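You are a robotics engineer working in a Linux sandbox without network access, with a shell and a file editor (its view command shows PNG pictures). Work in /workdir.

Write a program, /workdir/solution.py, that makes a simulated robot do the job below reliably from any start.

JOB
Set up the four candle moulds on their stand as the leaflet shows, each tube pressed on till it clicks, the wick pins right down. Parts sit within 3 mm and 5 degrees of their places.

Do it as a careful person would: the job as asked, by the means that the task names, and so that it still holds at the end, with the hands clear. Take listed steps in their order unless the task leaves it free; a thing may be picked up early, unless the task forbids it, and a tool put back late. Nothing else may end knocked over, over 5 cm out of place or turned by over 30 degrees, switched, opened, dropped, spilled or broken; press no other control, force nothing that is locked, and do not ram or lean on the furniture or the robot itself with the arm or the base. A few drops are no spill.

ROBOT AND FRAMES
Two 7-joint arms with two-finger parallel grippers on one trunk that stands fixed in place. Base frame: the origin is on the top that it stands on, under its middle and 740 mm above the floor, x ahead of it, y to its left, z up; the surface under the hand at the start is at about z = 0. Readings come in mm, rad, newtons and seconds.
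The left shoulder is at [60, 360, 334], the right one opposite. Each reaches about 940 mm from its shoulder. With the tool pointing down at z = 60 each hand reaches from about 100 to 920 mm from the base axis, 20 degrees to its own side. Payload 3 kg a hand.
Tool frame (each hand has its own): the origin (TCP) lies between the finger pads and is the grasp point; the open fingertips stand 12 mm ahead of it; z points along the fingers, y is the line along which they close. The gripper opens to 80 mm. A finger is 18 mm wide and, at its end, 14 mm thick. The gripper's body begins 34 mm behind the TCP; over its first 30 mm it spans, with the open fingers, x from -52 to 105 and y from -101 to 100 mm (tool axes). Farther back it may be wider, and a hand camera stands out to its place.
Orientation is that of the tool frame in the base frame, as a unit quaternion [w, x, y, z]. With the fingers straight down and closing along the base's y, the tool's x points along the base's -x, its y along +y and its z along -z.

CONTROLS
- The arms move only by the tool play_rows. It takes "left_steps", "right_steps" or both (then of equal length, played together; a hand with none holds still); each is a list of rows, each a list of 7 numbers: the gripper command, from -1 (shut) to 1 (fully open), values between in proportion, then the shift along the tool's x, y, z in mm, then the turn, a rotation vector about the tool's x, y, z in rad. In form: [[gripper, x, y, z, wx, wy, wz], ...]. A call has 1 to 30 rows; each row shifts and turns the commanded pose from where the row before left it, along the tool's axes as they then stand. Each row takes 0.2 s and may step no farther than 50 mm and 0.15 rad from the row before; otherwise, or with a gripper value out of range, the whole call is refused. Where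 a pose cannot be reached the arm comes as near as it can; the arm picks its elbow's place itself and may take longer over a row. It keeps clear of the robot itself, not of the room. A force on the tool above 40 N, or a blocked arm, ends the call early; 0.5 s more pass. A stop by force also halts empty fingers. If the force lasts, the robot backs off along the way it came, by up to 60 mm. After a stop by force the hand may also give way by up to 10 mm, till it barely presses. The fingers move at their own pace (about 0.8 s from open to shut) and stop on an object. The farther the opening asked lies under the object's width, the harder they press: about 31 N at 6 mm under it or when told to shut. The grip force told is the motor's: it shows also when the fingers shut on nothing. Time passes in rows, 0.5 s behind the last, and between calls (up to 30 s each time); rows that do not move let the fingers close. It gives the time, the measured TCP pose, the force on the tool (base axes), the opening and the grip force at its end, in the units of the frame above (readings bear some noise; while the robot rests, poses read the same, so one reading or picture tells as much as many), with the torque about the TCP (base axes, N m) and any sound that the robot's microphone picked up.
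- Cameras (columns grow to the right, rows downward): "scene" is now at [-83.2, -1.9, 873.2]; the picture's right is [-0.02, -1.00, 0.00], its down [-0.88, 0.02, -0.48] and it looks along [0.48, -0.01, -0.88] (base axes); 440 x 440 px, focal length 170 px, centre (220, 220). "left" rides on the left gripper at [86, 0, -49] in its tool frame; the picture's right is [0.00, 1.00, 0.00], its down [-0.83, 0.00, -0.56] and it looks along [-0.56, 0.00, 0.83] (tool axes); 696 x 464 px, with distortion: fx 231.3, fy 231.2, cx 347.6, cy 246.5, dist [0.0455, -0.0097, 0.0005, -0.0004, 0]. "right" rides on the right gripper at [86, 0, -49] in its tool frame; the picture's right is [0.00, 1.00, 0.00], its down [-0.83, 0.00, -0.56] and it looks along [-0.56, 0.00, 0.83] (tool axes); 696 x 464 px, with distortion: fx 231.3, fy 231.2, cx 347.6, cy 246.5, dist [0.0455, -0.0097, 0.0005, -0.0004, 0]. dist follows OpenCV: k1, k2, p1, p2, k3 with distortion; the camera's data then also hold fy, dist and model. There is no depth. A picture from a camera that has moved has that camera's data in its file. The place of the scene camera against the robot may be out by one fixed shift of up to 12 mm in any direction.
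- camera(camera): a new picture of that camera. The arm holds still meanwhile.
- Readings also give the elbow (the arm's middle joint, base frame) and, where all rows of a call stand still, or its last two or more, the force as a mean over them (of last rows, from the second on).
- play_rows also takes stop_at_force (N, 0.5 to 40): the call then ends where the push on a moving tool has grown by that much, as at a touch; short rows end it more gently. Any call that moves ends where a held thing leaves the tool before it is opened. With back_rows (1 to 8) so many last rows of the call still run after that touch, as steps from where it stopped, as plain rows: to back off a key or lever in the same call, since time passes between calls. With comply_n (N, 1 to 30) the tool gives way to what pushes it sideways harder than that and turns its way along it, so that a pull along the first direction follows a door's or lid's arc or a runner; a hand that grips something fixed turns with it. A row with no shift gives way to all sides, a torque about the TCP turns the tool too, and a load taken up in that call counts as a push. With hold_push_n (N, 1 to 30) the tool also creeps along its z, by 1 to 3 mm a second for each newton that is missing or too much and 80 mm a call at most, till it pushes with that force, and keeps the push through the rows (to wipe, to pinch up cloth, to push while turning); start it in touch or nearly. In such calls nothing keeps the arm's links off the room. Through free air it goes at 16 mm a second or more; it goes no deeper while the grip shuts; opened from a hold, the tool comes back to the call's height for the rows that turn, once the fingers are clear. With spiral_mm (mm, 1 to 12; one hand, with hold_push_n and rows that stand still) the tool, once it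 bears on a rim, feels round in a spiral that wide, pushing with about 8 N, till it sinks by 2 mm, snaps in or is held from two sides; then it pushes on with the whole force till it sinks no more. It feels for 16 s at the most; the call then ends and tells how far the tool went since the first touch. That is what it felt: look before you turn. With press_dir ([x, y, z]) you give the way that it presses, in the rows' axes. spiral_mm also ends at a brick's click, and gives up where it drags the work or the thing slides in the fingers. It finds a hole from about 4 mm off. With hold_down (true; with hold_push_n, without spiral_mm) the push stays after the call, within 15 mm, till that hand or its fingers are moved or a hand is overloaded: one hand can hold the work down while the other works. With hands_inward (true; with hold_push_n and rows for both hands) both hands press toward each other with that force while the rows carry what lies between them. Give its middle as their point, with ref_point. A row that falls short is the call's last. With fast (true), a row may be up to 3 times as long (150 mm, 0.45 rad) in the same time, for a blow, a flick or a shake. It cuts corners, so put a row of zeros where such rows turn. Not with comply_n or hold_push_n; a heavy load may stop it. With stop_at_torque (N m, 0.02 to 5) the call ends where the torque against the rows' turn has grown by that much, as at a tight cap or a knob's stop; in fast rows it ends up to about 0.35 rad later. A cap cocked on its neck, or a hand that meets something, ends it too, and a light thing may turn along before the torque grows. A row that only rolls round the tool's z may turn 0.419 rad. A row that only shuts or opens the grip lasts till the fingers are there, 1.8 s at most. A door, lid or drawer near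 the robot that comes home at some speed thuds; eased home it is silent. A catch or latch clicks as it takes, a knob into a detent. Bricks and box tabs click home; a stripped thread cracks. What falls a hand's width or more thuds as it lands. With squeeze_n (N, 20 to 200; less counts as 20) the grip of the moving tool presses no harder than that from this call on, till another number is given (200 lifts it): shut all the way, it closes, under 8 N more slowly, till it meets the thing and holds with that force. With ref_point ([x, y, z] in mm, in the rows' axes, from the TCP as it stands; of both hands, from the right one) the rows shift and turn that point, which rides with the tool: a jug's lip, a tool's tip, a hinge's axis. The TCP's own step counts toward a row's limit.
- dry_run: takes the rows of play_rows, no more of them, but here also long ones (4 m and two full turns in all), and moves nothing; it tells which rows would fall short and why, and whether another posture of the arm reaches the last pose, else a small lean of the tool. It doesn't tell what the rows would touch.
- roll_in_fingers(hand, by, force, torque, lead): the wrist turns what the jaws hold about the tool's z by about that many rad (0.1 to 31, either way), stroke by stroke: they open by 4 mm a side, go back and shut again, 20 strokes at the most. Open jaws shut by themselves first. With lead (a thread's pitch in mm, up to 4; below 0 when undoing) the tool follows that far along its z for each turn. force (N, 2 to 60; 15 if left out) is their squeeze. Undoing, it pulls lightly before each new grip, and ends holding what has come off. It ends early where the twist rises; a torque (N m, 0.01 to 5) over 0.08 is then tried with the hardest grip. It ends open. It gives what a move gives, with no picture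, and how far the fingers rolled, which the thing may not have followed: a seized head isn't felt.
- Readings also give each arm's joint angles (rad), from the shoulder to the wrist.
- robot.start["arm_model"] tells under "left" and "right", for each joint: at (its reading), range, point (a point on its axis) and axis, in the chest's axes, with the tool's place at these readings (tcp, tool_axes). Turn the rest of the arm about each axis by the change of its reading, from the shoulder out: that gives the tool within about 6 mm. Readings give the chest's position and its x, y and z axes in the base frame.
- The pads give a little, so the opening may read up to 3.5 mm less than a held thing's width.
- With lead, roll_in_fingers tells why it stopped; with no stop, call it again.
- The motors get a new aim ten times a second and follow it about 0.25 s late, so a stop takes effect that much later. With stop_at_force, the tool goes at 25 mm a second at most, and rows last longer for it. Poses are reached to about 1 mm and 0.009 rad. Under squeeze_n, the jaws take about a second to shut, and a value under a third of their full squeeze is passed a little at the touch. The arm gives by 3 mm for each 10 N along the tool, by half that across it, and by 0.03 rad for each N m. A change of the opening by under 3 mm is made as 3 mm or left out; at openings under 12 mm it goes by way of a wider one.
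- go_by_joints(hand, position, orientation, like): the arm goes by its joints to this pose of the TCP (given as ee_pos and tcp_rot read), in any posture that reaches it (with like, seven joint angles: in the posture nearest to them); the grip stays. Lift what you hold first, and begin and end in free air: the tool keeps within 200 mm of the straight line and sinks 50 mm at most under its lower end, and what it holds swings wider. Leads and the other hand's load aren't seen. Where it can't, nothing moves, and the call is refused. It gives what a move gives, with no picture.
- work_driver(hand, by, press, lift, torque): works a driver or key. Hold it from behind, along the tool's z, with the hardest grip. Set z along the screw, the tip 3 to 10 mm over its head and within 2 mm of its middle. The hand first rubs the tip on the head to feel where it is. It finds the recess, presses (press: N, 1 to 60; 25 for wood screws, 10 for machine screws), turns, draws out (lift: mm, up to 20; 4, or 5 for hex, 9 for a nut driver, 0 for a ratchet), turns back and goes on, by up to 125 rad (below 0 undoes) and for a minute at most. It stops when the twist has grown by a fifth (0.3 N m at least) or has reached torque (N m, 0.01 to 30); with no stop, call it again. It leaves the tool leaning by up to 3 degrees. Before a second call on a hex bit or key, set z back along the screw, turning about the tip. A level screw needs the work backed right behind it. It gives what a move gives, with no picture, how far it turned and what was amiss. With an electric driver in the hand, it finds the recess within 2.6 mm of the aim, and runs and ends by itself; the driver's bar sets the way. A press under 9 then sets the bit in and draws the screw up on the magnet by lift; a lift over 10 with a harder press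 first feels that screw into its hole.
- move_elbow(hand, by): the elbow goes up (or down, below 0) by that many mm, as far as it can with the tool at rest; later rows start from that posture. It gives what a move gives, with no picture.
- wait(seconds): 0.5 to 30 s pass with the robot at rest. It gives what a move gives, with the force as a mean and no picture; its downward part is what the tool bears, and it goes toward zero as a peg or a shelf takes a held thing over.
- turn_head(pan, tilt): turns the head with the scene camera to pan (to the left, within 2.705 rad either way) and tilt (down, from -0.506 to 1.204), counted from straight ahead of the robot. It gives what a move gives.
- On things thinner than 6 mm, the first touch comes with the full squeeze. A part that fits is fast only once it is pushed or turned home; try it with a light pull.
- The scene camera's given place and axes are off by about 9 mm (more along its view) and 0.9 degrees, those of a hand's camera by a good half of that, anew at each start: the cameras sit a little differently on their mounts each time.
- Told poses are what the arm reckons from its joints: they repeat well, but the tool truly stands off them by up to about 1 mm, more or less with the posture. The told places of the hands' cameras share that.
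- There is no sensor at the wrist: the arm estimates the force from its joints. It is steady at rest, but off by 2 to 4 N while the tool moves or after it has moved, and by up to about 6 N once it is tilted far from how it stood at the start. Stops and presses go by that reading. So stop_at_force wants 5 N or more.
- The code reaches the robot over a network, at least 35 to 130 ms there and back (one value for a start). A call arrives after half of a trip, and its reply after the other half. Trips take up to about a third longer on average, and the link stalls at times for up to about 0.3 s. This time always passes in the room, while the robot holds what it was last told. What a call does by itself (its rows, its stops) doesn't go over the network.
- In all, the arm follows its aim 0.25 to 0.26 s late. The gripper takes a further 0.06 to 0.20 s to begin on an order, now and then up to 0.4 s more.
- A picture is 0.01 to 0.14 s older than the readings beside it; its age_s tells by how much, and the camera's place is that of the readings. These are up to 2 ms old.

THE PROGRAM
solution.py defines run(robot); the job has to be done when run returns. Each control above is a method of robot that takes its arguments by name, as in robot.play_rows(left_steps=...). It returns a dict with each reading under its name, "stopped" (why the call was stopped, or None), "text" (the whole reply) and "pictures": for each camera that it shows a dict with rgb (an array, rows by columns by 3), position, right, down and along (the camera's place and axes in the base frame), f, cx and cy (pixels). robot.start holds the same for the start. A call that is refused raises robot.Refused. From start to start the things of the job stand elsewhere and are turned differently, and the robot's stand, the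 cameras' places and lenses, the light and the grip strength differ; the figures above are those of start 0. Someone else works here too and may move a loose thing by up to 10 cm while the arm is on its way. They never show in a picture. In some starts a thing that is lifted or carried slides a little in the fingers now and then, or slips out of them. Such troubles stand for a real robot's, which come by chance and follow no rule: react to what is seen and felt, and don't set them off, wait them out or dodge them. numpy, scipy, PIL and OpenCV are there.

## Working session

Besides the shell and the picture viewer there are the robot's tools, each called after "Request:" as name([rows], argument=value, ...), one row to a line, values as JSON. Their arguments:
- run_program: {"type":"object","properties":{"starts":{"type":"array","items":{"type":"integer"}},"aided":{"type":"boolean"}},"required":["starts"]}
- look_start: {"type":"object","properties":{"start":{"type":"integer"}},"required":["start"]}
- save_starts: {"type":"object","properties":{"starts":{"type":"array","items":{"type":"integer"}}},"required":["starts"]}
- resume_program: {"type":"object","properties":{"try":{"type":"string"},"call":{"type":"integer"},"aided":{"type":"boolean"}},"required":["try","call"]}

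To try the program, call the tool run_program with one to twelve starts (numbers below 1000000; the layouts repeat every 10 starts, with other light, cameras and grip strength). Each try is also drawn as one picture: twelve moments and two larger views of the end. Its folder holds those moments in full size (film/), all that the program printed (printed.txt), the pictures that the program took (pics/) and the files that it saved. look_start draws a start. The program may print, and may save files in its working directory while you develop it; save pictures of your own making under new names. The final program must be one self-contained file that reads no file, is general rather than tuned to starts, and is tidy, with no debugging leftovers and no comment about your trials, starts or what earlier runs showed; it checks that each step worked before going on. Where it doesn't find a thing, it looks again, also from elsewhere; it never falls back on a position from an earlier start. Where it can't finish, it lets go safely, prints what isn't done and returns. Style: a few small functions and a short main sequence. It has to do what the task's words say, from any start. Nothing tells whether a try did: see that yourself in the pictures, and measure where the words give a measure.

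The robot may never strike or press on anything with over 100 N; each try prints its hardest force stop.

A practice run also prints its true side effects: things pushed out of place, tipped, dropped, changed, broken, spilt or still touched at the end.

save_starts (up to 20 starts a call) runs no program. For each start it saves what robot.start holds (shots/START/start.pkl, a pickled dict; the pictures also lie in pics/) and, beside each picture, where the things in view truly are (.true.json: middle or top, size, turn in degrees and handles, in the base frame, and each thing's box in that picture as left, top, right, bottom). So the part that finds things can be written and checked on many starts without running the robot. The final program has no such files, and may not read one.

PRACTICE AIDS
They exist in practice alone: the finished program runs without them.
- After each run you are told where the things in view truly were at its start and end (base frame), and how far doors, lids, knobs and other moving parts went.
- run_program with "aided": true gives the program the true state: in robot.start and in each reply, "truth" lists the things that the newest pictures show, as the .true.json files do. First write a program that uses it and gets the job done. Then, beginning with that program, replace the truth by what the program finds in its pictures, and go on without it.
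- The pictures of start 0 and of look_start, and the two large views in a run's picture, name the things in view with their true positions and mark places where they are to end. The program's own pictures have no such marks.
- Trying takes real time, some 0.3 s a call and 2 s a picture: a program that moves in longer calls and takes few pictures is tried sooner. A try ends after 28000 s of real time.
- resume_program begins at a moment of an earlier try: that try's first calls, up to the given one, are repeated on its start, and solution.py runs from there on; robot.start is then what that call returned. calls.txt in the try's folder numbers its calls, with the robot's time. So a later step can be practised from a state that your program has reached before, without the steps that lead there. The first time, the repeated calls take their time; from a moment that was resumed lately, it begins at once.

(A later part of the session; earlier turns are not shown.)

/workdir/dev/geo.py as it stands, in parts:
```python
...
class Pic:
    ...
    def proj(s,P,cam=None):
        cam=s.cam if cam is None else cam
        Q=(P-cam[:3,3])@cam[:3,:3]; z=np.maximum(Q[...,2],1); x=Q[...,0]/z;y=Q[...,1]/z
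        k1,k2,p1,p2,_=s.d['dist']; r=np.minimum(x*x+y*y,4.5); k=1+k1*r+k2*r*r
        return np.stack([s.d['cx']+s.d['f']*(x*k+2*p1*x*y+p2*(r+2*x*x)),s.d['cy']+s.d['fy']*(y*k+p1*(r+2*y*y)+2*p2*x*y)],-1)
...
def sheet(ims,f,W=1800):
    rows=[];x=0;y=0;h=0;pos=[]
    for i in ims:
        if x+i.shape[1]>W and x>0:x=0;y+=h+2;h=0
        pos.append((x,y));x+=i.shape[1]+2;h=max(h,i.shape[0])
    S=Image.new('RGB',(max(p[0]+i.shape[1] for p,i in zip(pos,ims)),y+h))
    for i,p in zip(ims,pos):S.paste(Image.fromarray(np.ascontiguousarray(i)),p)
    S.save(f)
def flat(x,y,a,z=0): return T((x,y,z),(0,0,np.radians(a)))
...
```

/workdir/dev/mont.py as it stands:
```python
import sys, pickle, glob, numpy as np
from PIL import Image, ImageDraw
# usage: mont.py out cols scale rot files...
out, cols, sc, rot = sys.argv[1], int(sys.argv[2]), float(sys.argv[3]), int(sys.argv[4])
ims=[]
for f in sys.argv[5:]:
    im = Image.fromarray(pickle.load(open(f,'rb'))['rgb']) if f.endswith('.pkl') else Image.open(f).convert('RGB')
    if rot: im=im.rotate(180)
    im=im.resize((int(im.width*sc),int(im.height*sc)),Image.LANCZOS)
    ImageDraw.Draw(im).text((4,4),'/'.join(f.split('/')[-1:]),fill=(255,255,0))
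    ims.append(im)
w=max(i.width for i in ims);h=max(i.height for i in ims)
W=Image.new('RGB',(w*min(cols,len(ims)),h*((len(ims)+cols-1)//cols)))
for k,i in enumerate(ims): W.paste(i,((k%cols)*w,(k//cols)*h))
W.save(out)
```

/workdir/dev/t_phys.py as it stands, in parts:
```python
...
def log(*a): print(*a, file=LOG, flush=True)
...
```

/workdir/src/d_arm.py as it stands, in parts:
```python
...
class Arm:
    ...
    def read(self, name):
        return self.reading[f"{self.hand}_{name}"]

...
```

```bash
cd /workdir; python dev/mont.py v/a.png 4 0.66 1 $(ls runs/007_start3/p*.pkl); python - <<'E'
import sys; sys.path.insert(0,'dev')
from geo import *
for s in (0,1,2,3,4,5,6,7,8,9,11,16):
  for h in ('left','right'):
    out=[]
    for f in sorted(glob.glob(f'runs/007_start{s}/p*{h}*.pkl')):
        p=Pic(f); X,Y=np.meshgrid(np.arange(130,450,8.),np.arange(-450,450,8.)); P=np.c_[X.ravel(),Y.ravel(),0*X.ravel()]
        u=p.proj(P); ok=(u[:,0]>5)&(u[:,0]<690)&(u[:,1]>5)&(u[:,1]<300)&((P-p.cam[:3,3])@p.cam[:3,2]>20)
        c=p.rgb[u[ok,1].astype(int),u[ok,0].astype(int)].astype(float)+1
        out.append(np.r_[np.median(np.log(c[:,[0,2]]/c[:,[1]]),0),np.median(c[:,1])])
    out=np.array(out); print(s,h,out.mean(0),out.std(0), p.d['f'],p.d['cx'],p.d['cy'],p.d['dist'][:2])
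E
```

```text
0 left [  0.02  -0.07 121.44] [0.   0.   9.42] 231.3 347.6 246.5 [ 0.05 -0.01]
0 right [  0.01  -0.03 105.5 ] [0.   0.   9.14] 231.3 347.6 246.5 [ 0.05 -0.01]
1 left [  0.04  -0.05 110.5 ] [0.   0.   9.84] 231.3 347.6 246.5 [ 0.05 -0.01]
1 right [  0.05  -0.07 113.88] [ 0.    0.   10.29] 231.3 347.6 246.5 [ 0.05 -0.01]
2 left [  0.02  -0.03 150.  ] [ 0.    0.   10.99] 231.3 347.6 246.5 [ 0.05 -0.01]
2 right [  0.01  -0.03 119.88] [0.   0.   6.88] 231.3 347.6 246.5 [ 0.05 -0.01]
3 left [  0.06  -0.07 116.  ] [ 0.    0.   12.37] 231.3 347.6 246.5 [ 0.05 -0.01]
3 right [ -0.03  -0.02 107.5 ] [0.   0.   7.73] 231.3 347.6 246.5 [ 0.05 -0.01]
4 left [  0.02  -0.06 122.  ] [0.   0.   8.02] 231.3 347.6 246.5 [ 0.05 -0.01]
4 right [  0.05  -0.07 130.  ] [ 0.    0.   12.83] 231.3 347.6 246.5 [ 0.05 -0.01]
5 left [  0.04  -0.07 120.25] [ 0.    0.   16.44] 231.3 347.6 246.5 [ 0.05 -0.01]
5 right [  0.03  -0.05 112.69] [ 0.    0.   10.62] 231.3 347.6 246.5 [ 0.05 -0.01]
6 left [  0.02  -0.05 111.12] [0.   0.   9.24] 231.3 347.6 246.5 [ 0.05 -0.01]
6 right [  0.05  -0.07 120.5 ] [ 0.   0.  11.6] 231.3 347.6 246.5 [ 0.05 -0.01]
7 left [  0.04  -0.04 123.75] [0.   0.   4.44] 231.3 347.6 246.5 [ 0.05 -0.01]
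7 right [  0.08  -0.06 119.25] [0.   0.   9.31] 231.3 347.6 246.5 [ 0.05 -0.01]
8 left [  0.04  -0.08 117.5 ] [0.   0.   7.75] 231.3 347.6 246.5 [ 0.05 -0.01]
8 right [  0.05  -0.06 128.19] [ 0.    0.   11.78] 231.3 347.6 246.5 [ 0.05 -0.01]
9 left [  0.05  -0.05 112.12] [0.   0.   8.08] 231.3 347.6 246.5 [ 0.05 -0.01]
9 right [  0.02  -0.03 115.38] [ 0.   0.  10.9] 231.3 347.6 246.5 [ 0.05 -0.01]
11 left [  0.02  -0.01 128.88] [0.   0.   7.17] 231.3 347.6 246.5 [ 0.05 -0.01]
11 right [ 0.05 -0.06 99.62] [0.   0.   8.06] 231.3 347.6 246.5 [ 0.05 -0.01]
16 left [  0.    -0.05 130.  ] [ 0.   0.  14.3] 231.3 347.6 246.5 [ 0.05 -0.01]
16 right [  0.06  -0.08 140.75] [ 0.    0.   12.99] 231.3 347.6 246.5 [ 0.05 -0.01]
```

View /workdir/v/a.png

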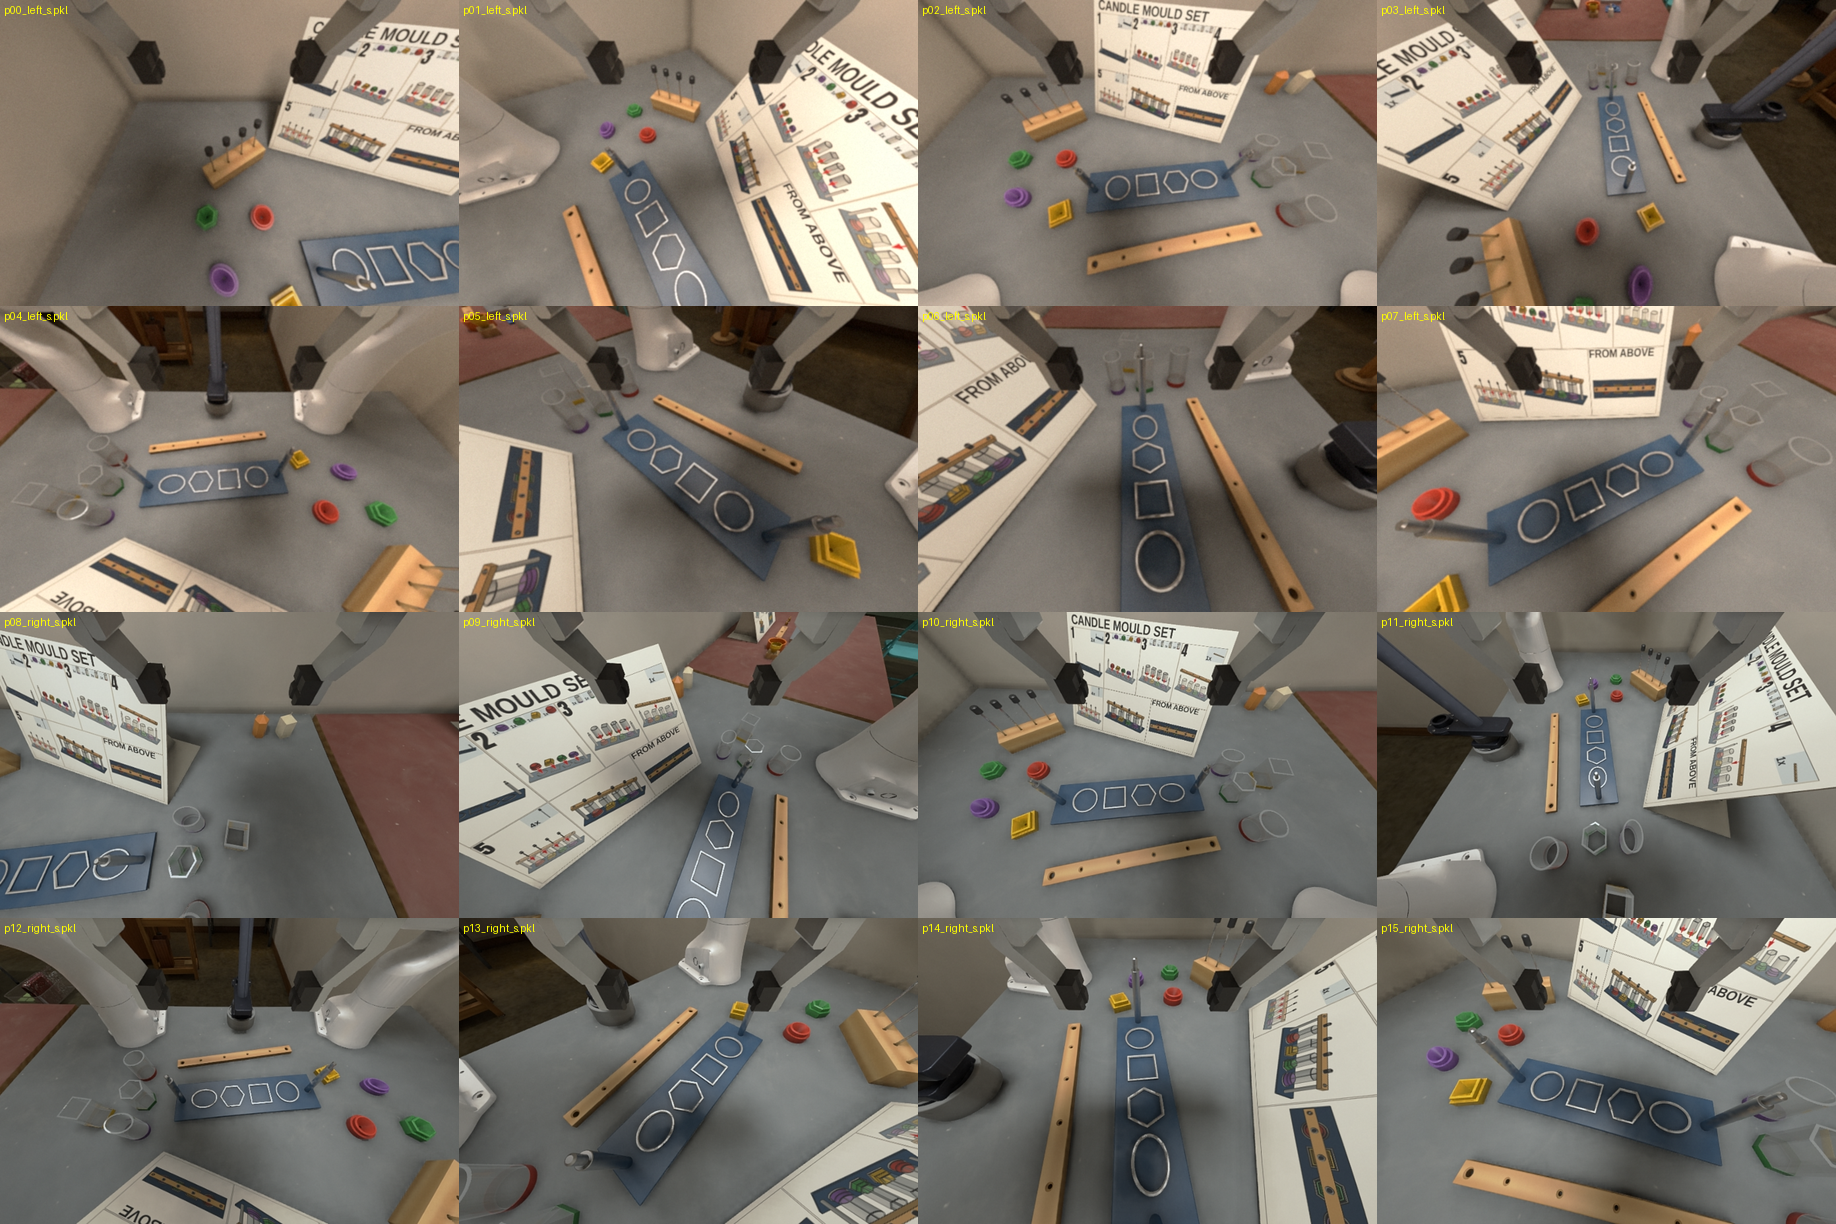

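```bash
cd /workdir; cat > dev/col.py <<'E'
import sys; sys.path.insert(0,'dev')
from geo import *
# hue / saturation histogram of the pixels inside each thing's true box
out={}
for s in (0,1,2,3,4,5,6,7,8,9,11,16):
  for f in sorted(glob.glob(f'runs/007_start{s}/p*.pkl')):
    p=Pic(f); l=np.log(cv2.GaussianBlur(p.rgb.astype(np.float32),(0,0),.8)+10)
    a=(l[...,0]-l[...,1])/2**.5; b=(l[...,0]+l[...,1]-2*l[...,2])/6**.5
    grey=np.hypot(a,b)<.13; grey[300:]=0; a-=np.median(a[grey]); b-=np.median(b[grey])
    for t in p.d['truth']:
        x0,y0,x1,y1=np.clip(t['box'],0,[696,464,696,464]).astype(int)
        out.setdefault(t['name'],[]).append(np.c_[a[y0:y1,x0:x1].ravel(),b[y0:y1,x0:x1].ravel()][::3])
ims=[]
for k in sorted(out):
    if 'pin' in k and 'block' not in k: continue
    v=np.concatenate(out[k]); h=np.degrees(np.arctan2(v[:,1],v[:,0]))%360; sat=np.hypot(*v.T)
    H=np.histogram2d(sat,h,(130,360),((0,1.3),(0,360)))[0][::-1]; H=np.log1p(H); H=(H/H.max()*255).astype(np.uint8)
    im=cv2.applyColorMap(cv2.resize(H,(540,195),interpolation=0),cv2.COLORMAP_INFERNO)[...,::-1].copy()
    for x in range(0,360,30): cv2.line(im,(int(x*1.5),0),(int(x*1.5),195),(70,70,70),1); cv2.putText(im,str(x),(int(x*1.5)+2,25),0,.35,(255,255,255))
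    for y in np.arange(0,1.3,.2): cv2.line(im,(0,195-int(y*150)),(540,195-int(y*150)),(70,70,70),1)
    cv2.putText(im,k,(300,12),0,.45,(0,255,255)); ims.append(im)
sheet(ims,'v/a.png',1640)
E
python dev/col.py
```

```text
Traceback (most recent call last):
  File "/workdir/dev/col.py", line 11, in <module>
    x0,y0,x1,y1=np.clip(t['box'],0,[696,464,696,464]).astype(int)
                        ~^^^^^^^
KeyError: 'box'
```

View /workdir/v/a.png

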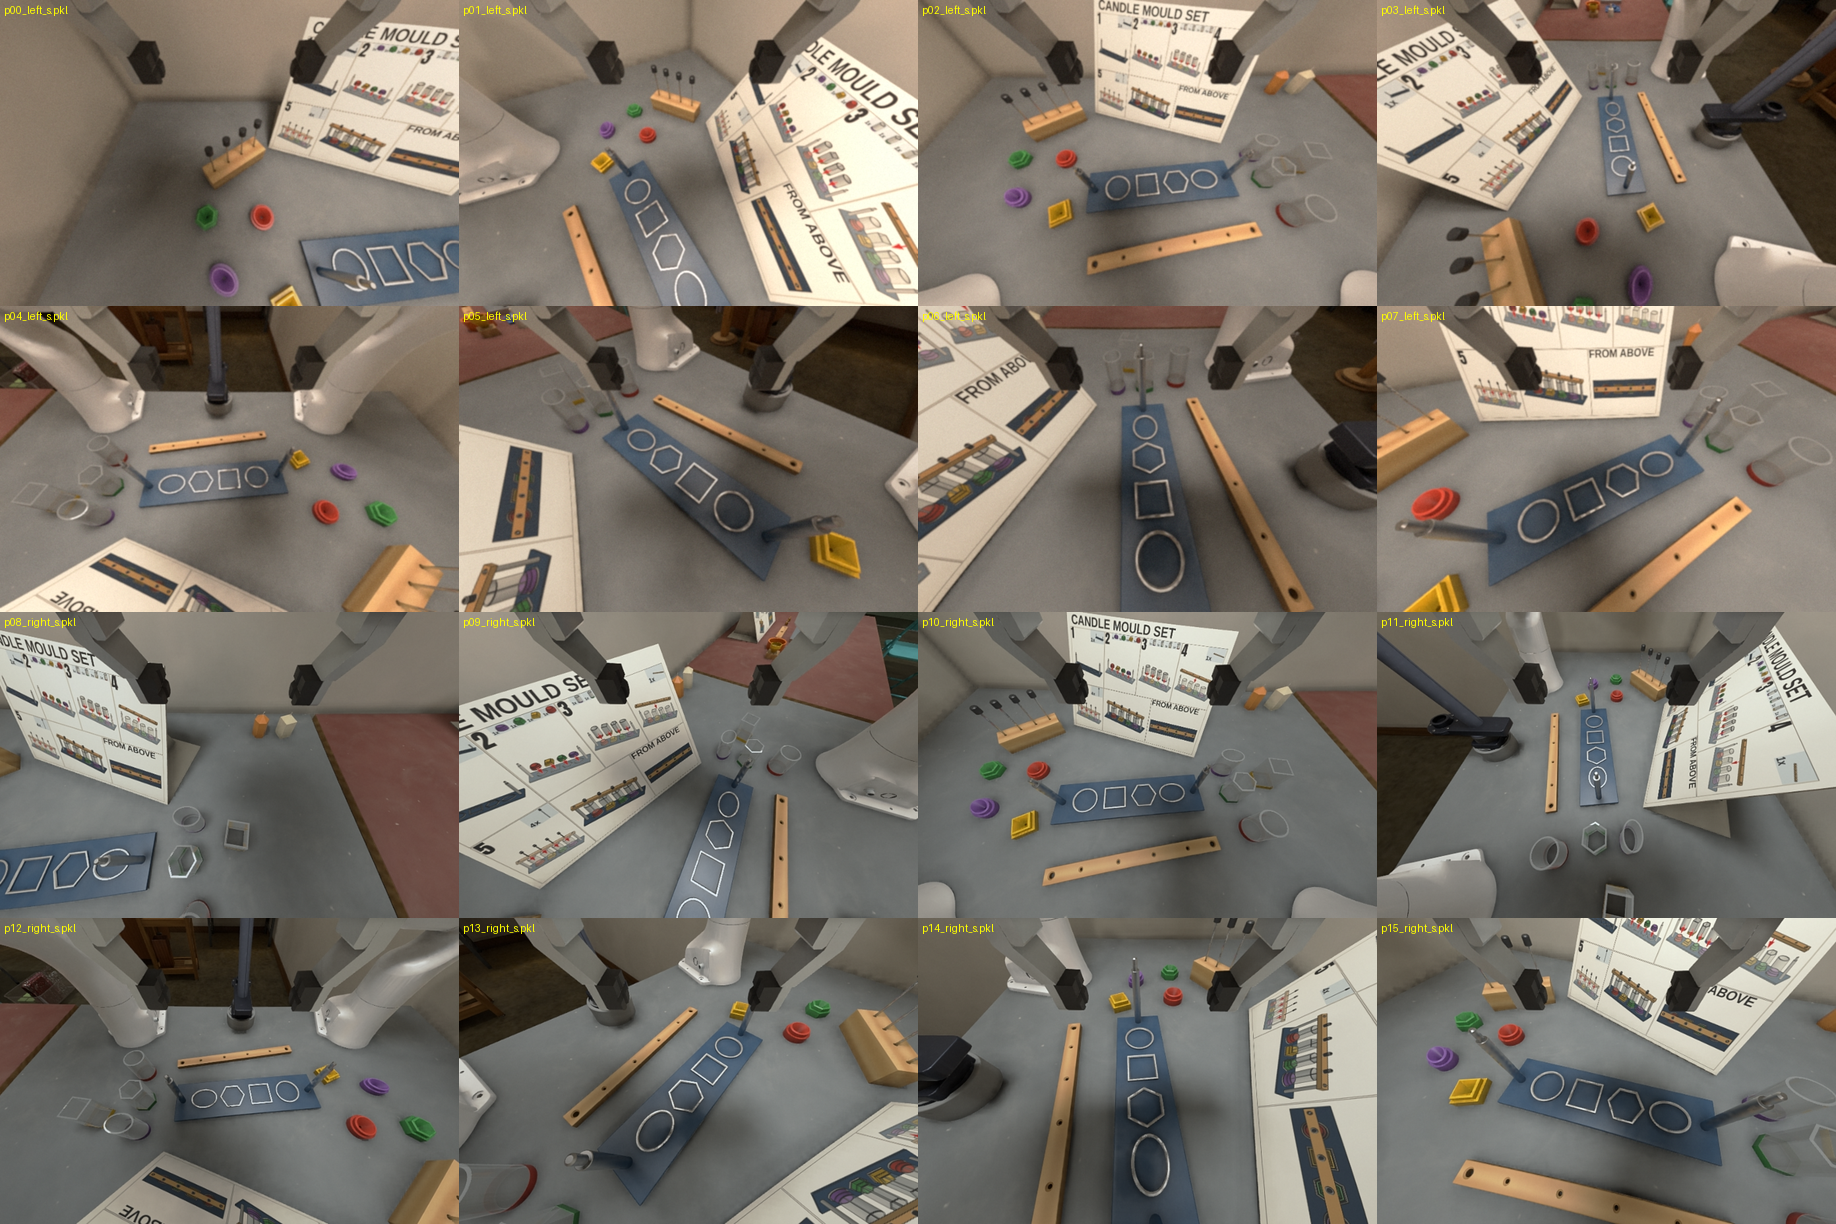

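```bash
cd /workdir; python - <<'E'
s=open('dev/col.py').read()
s=s.replace("x0,y0,x1,y1=np.clip(t['box'],0,[696,464,696,464]).astype(int)","c=np.array([[i,j,k] for i in(-.5,.5) for j in(-.5,.5) for k in(-.5,.5)])*t['size']; u=p.proj(ap(flat(*t['centre'][:2],t['yaw'],t['centre'][2]),c)); x0,y0,x1,y1=np.clip(np.r_[u.min(0)-5,u.max(0)+5],0,[696,464,696,464]).astype(int)")
open('dev/col.py','w').write(s)
E
python dev/col.py && mv v/a.png v/c.png
```

```text
(no output)
```

View /workdir/v/c.png

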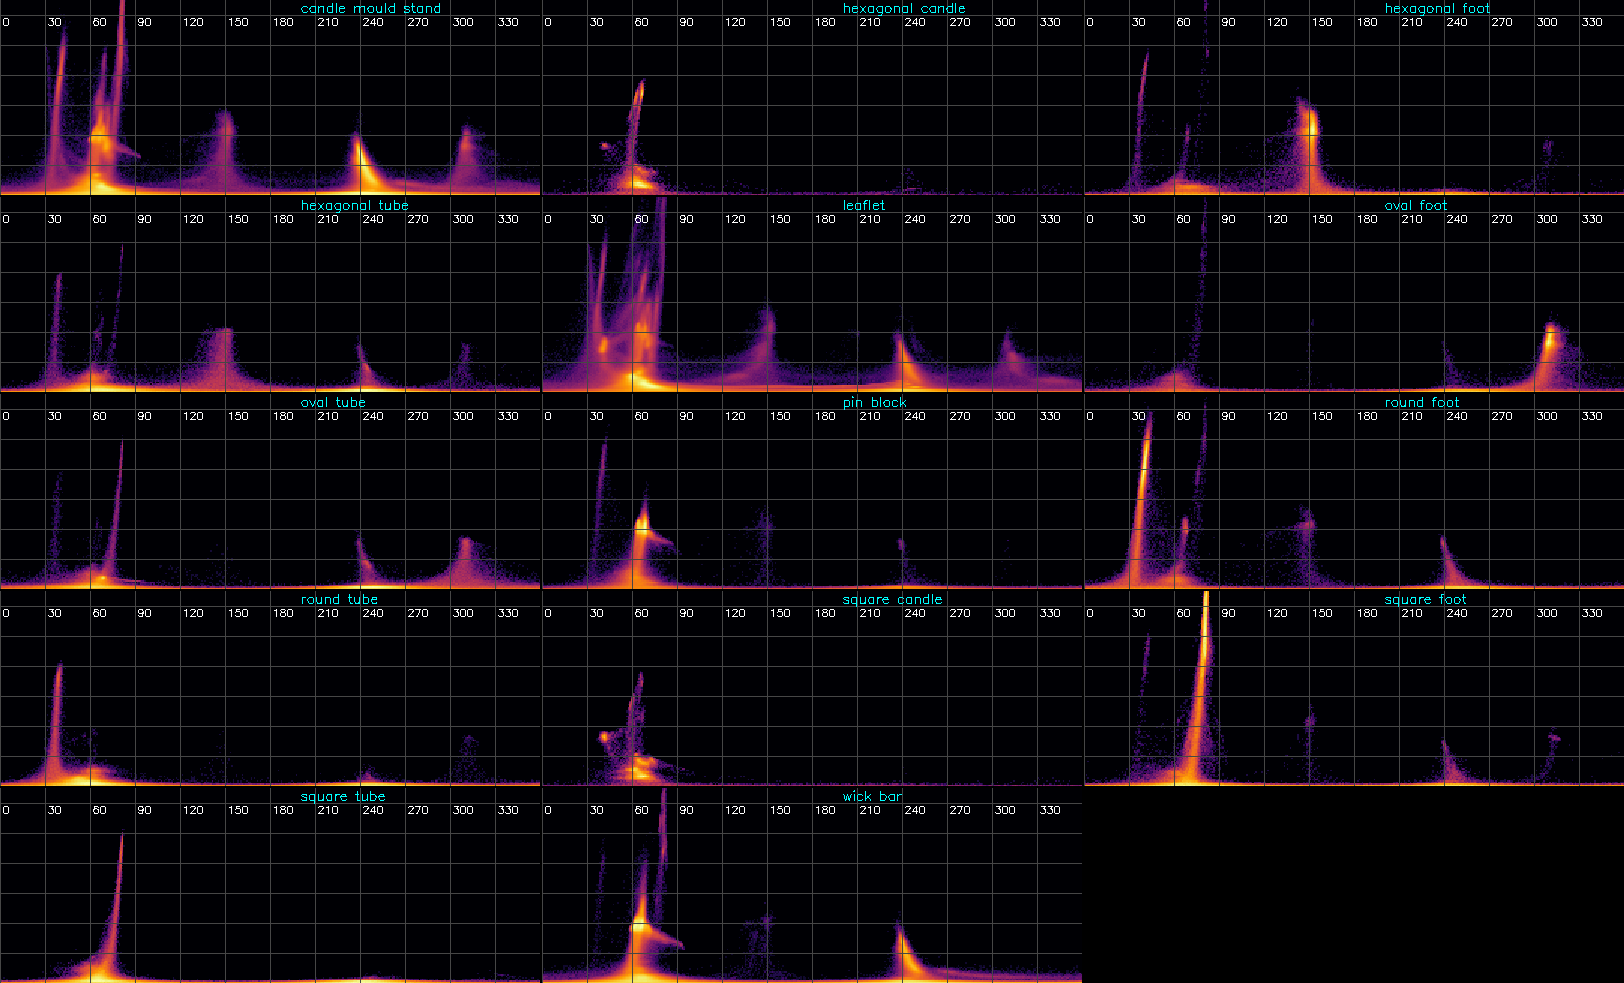

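```bash
cd /workdir; ls runs/008_start0/*.pkl | sed 's/.*\///' | tr '\n' ' '; cd runs/008_start0; python ../../dev/mont.py ../../v/c.png 3 0.85 1 $(ls p0[023]*.pkl) $(ls p*right_side.pkl) $(ls p*left_high.pkl p*left_over.pkl)
```

```text
p00_right_pre.pkl p01_right_shut.pkl p02_right_high.pkl p03_right_over.pkl p04_right_over.pkl p05_right_in.pkl p06_right_done.pkl p07_right_pre.pkl p08_right_shut.pkl p09_right_high.pkl p10_right_over.pkl p11_right_over.pkl p12_right_done.pkl p13_right_pre.pkl p14_right_shut.pkl p15_right_high.pkl p16_right_side.pkl p17_right_over.pkl p18_right_in.pkl p19_right_in.pkl p20_right_in.pkl p21_right_in.pkl p22_right_in.pkl p23_right_in.pkl p24_right_in.pkl p25_right_in.pkl p26_right_in.pkl p27_right_in.pkl p28_right_in.pkl p29_right_done.pkl p30_left_pre.pkl p31_left_high.pkl p32_left_over.pkl p33_left_side.pkl p34_left_in.pkl p35_left_in.pkl p36_left_in.pkl p37_left_in.pkl p38_left_in.pkl p39_left_in.pkl p40_left_in.pkl p41_left_in.pkl p42_left_done.pkl p43_left_done.pkl 
```

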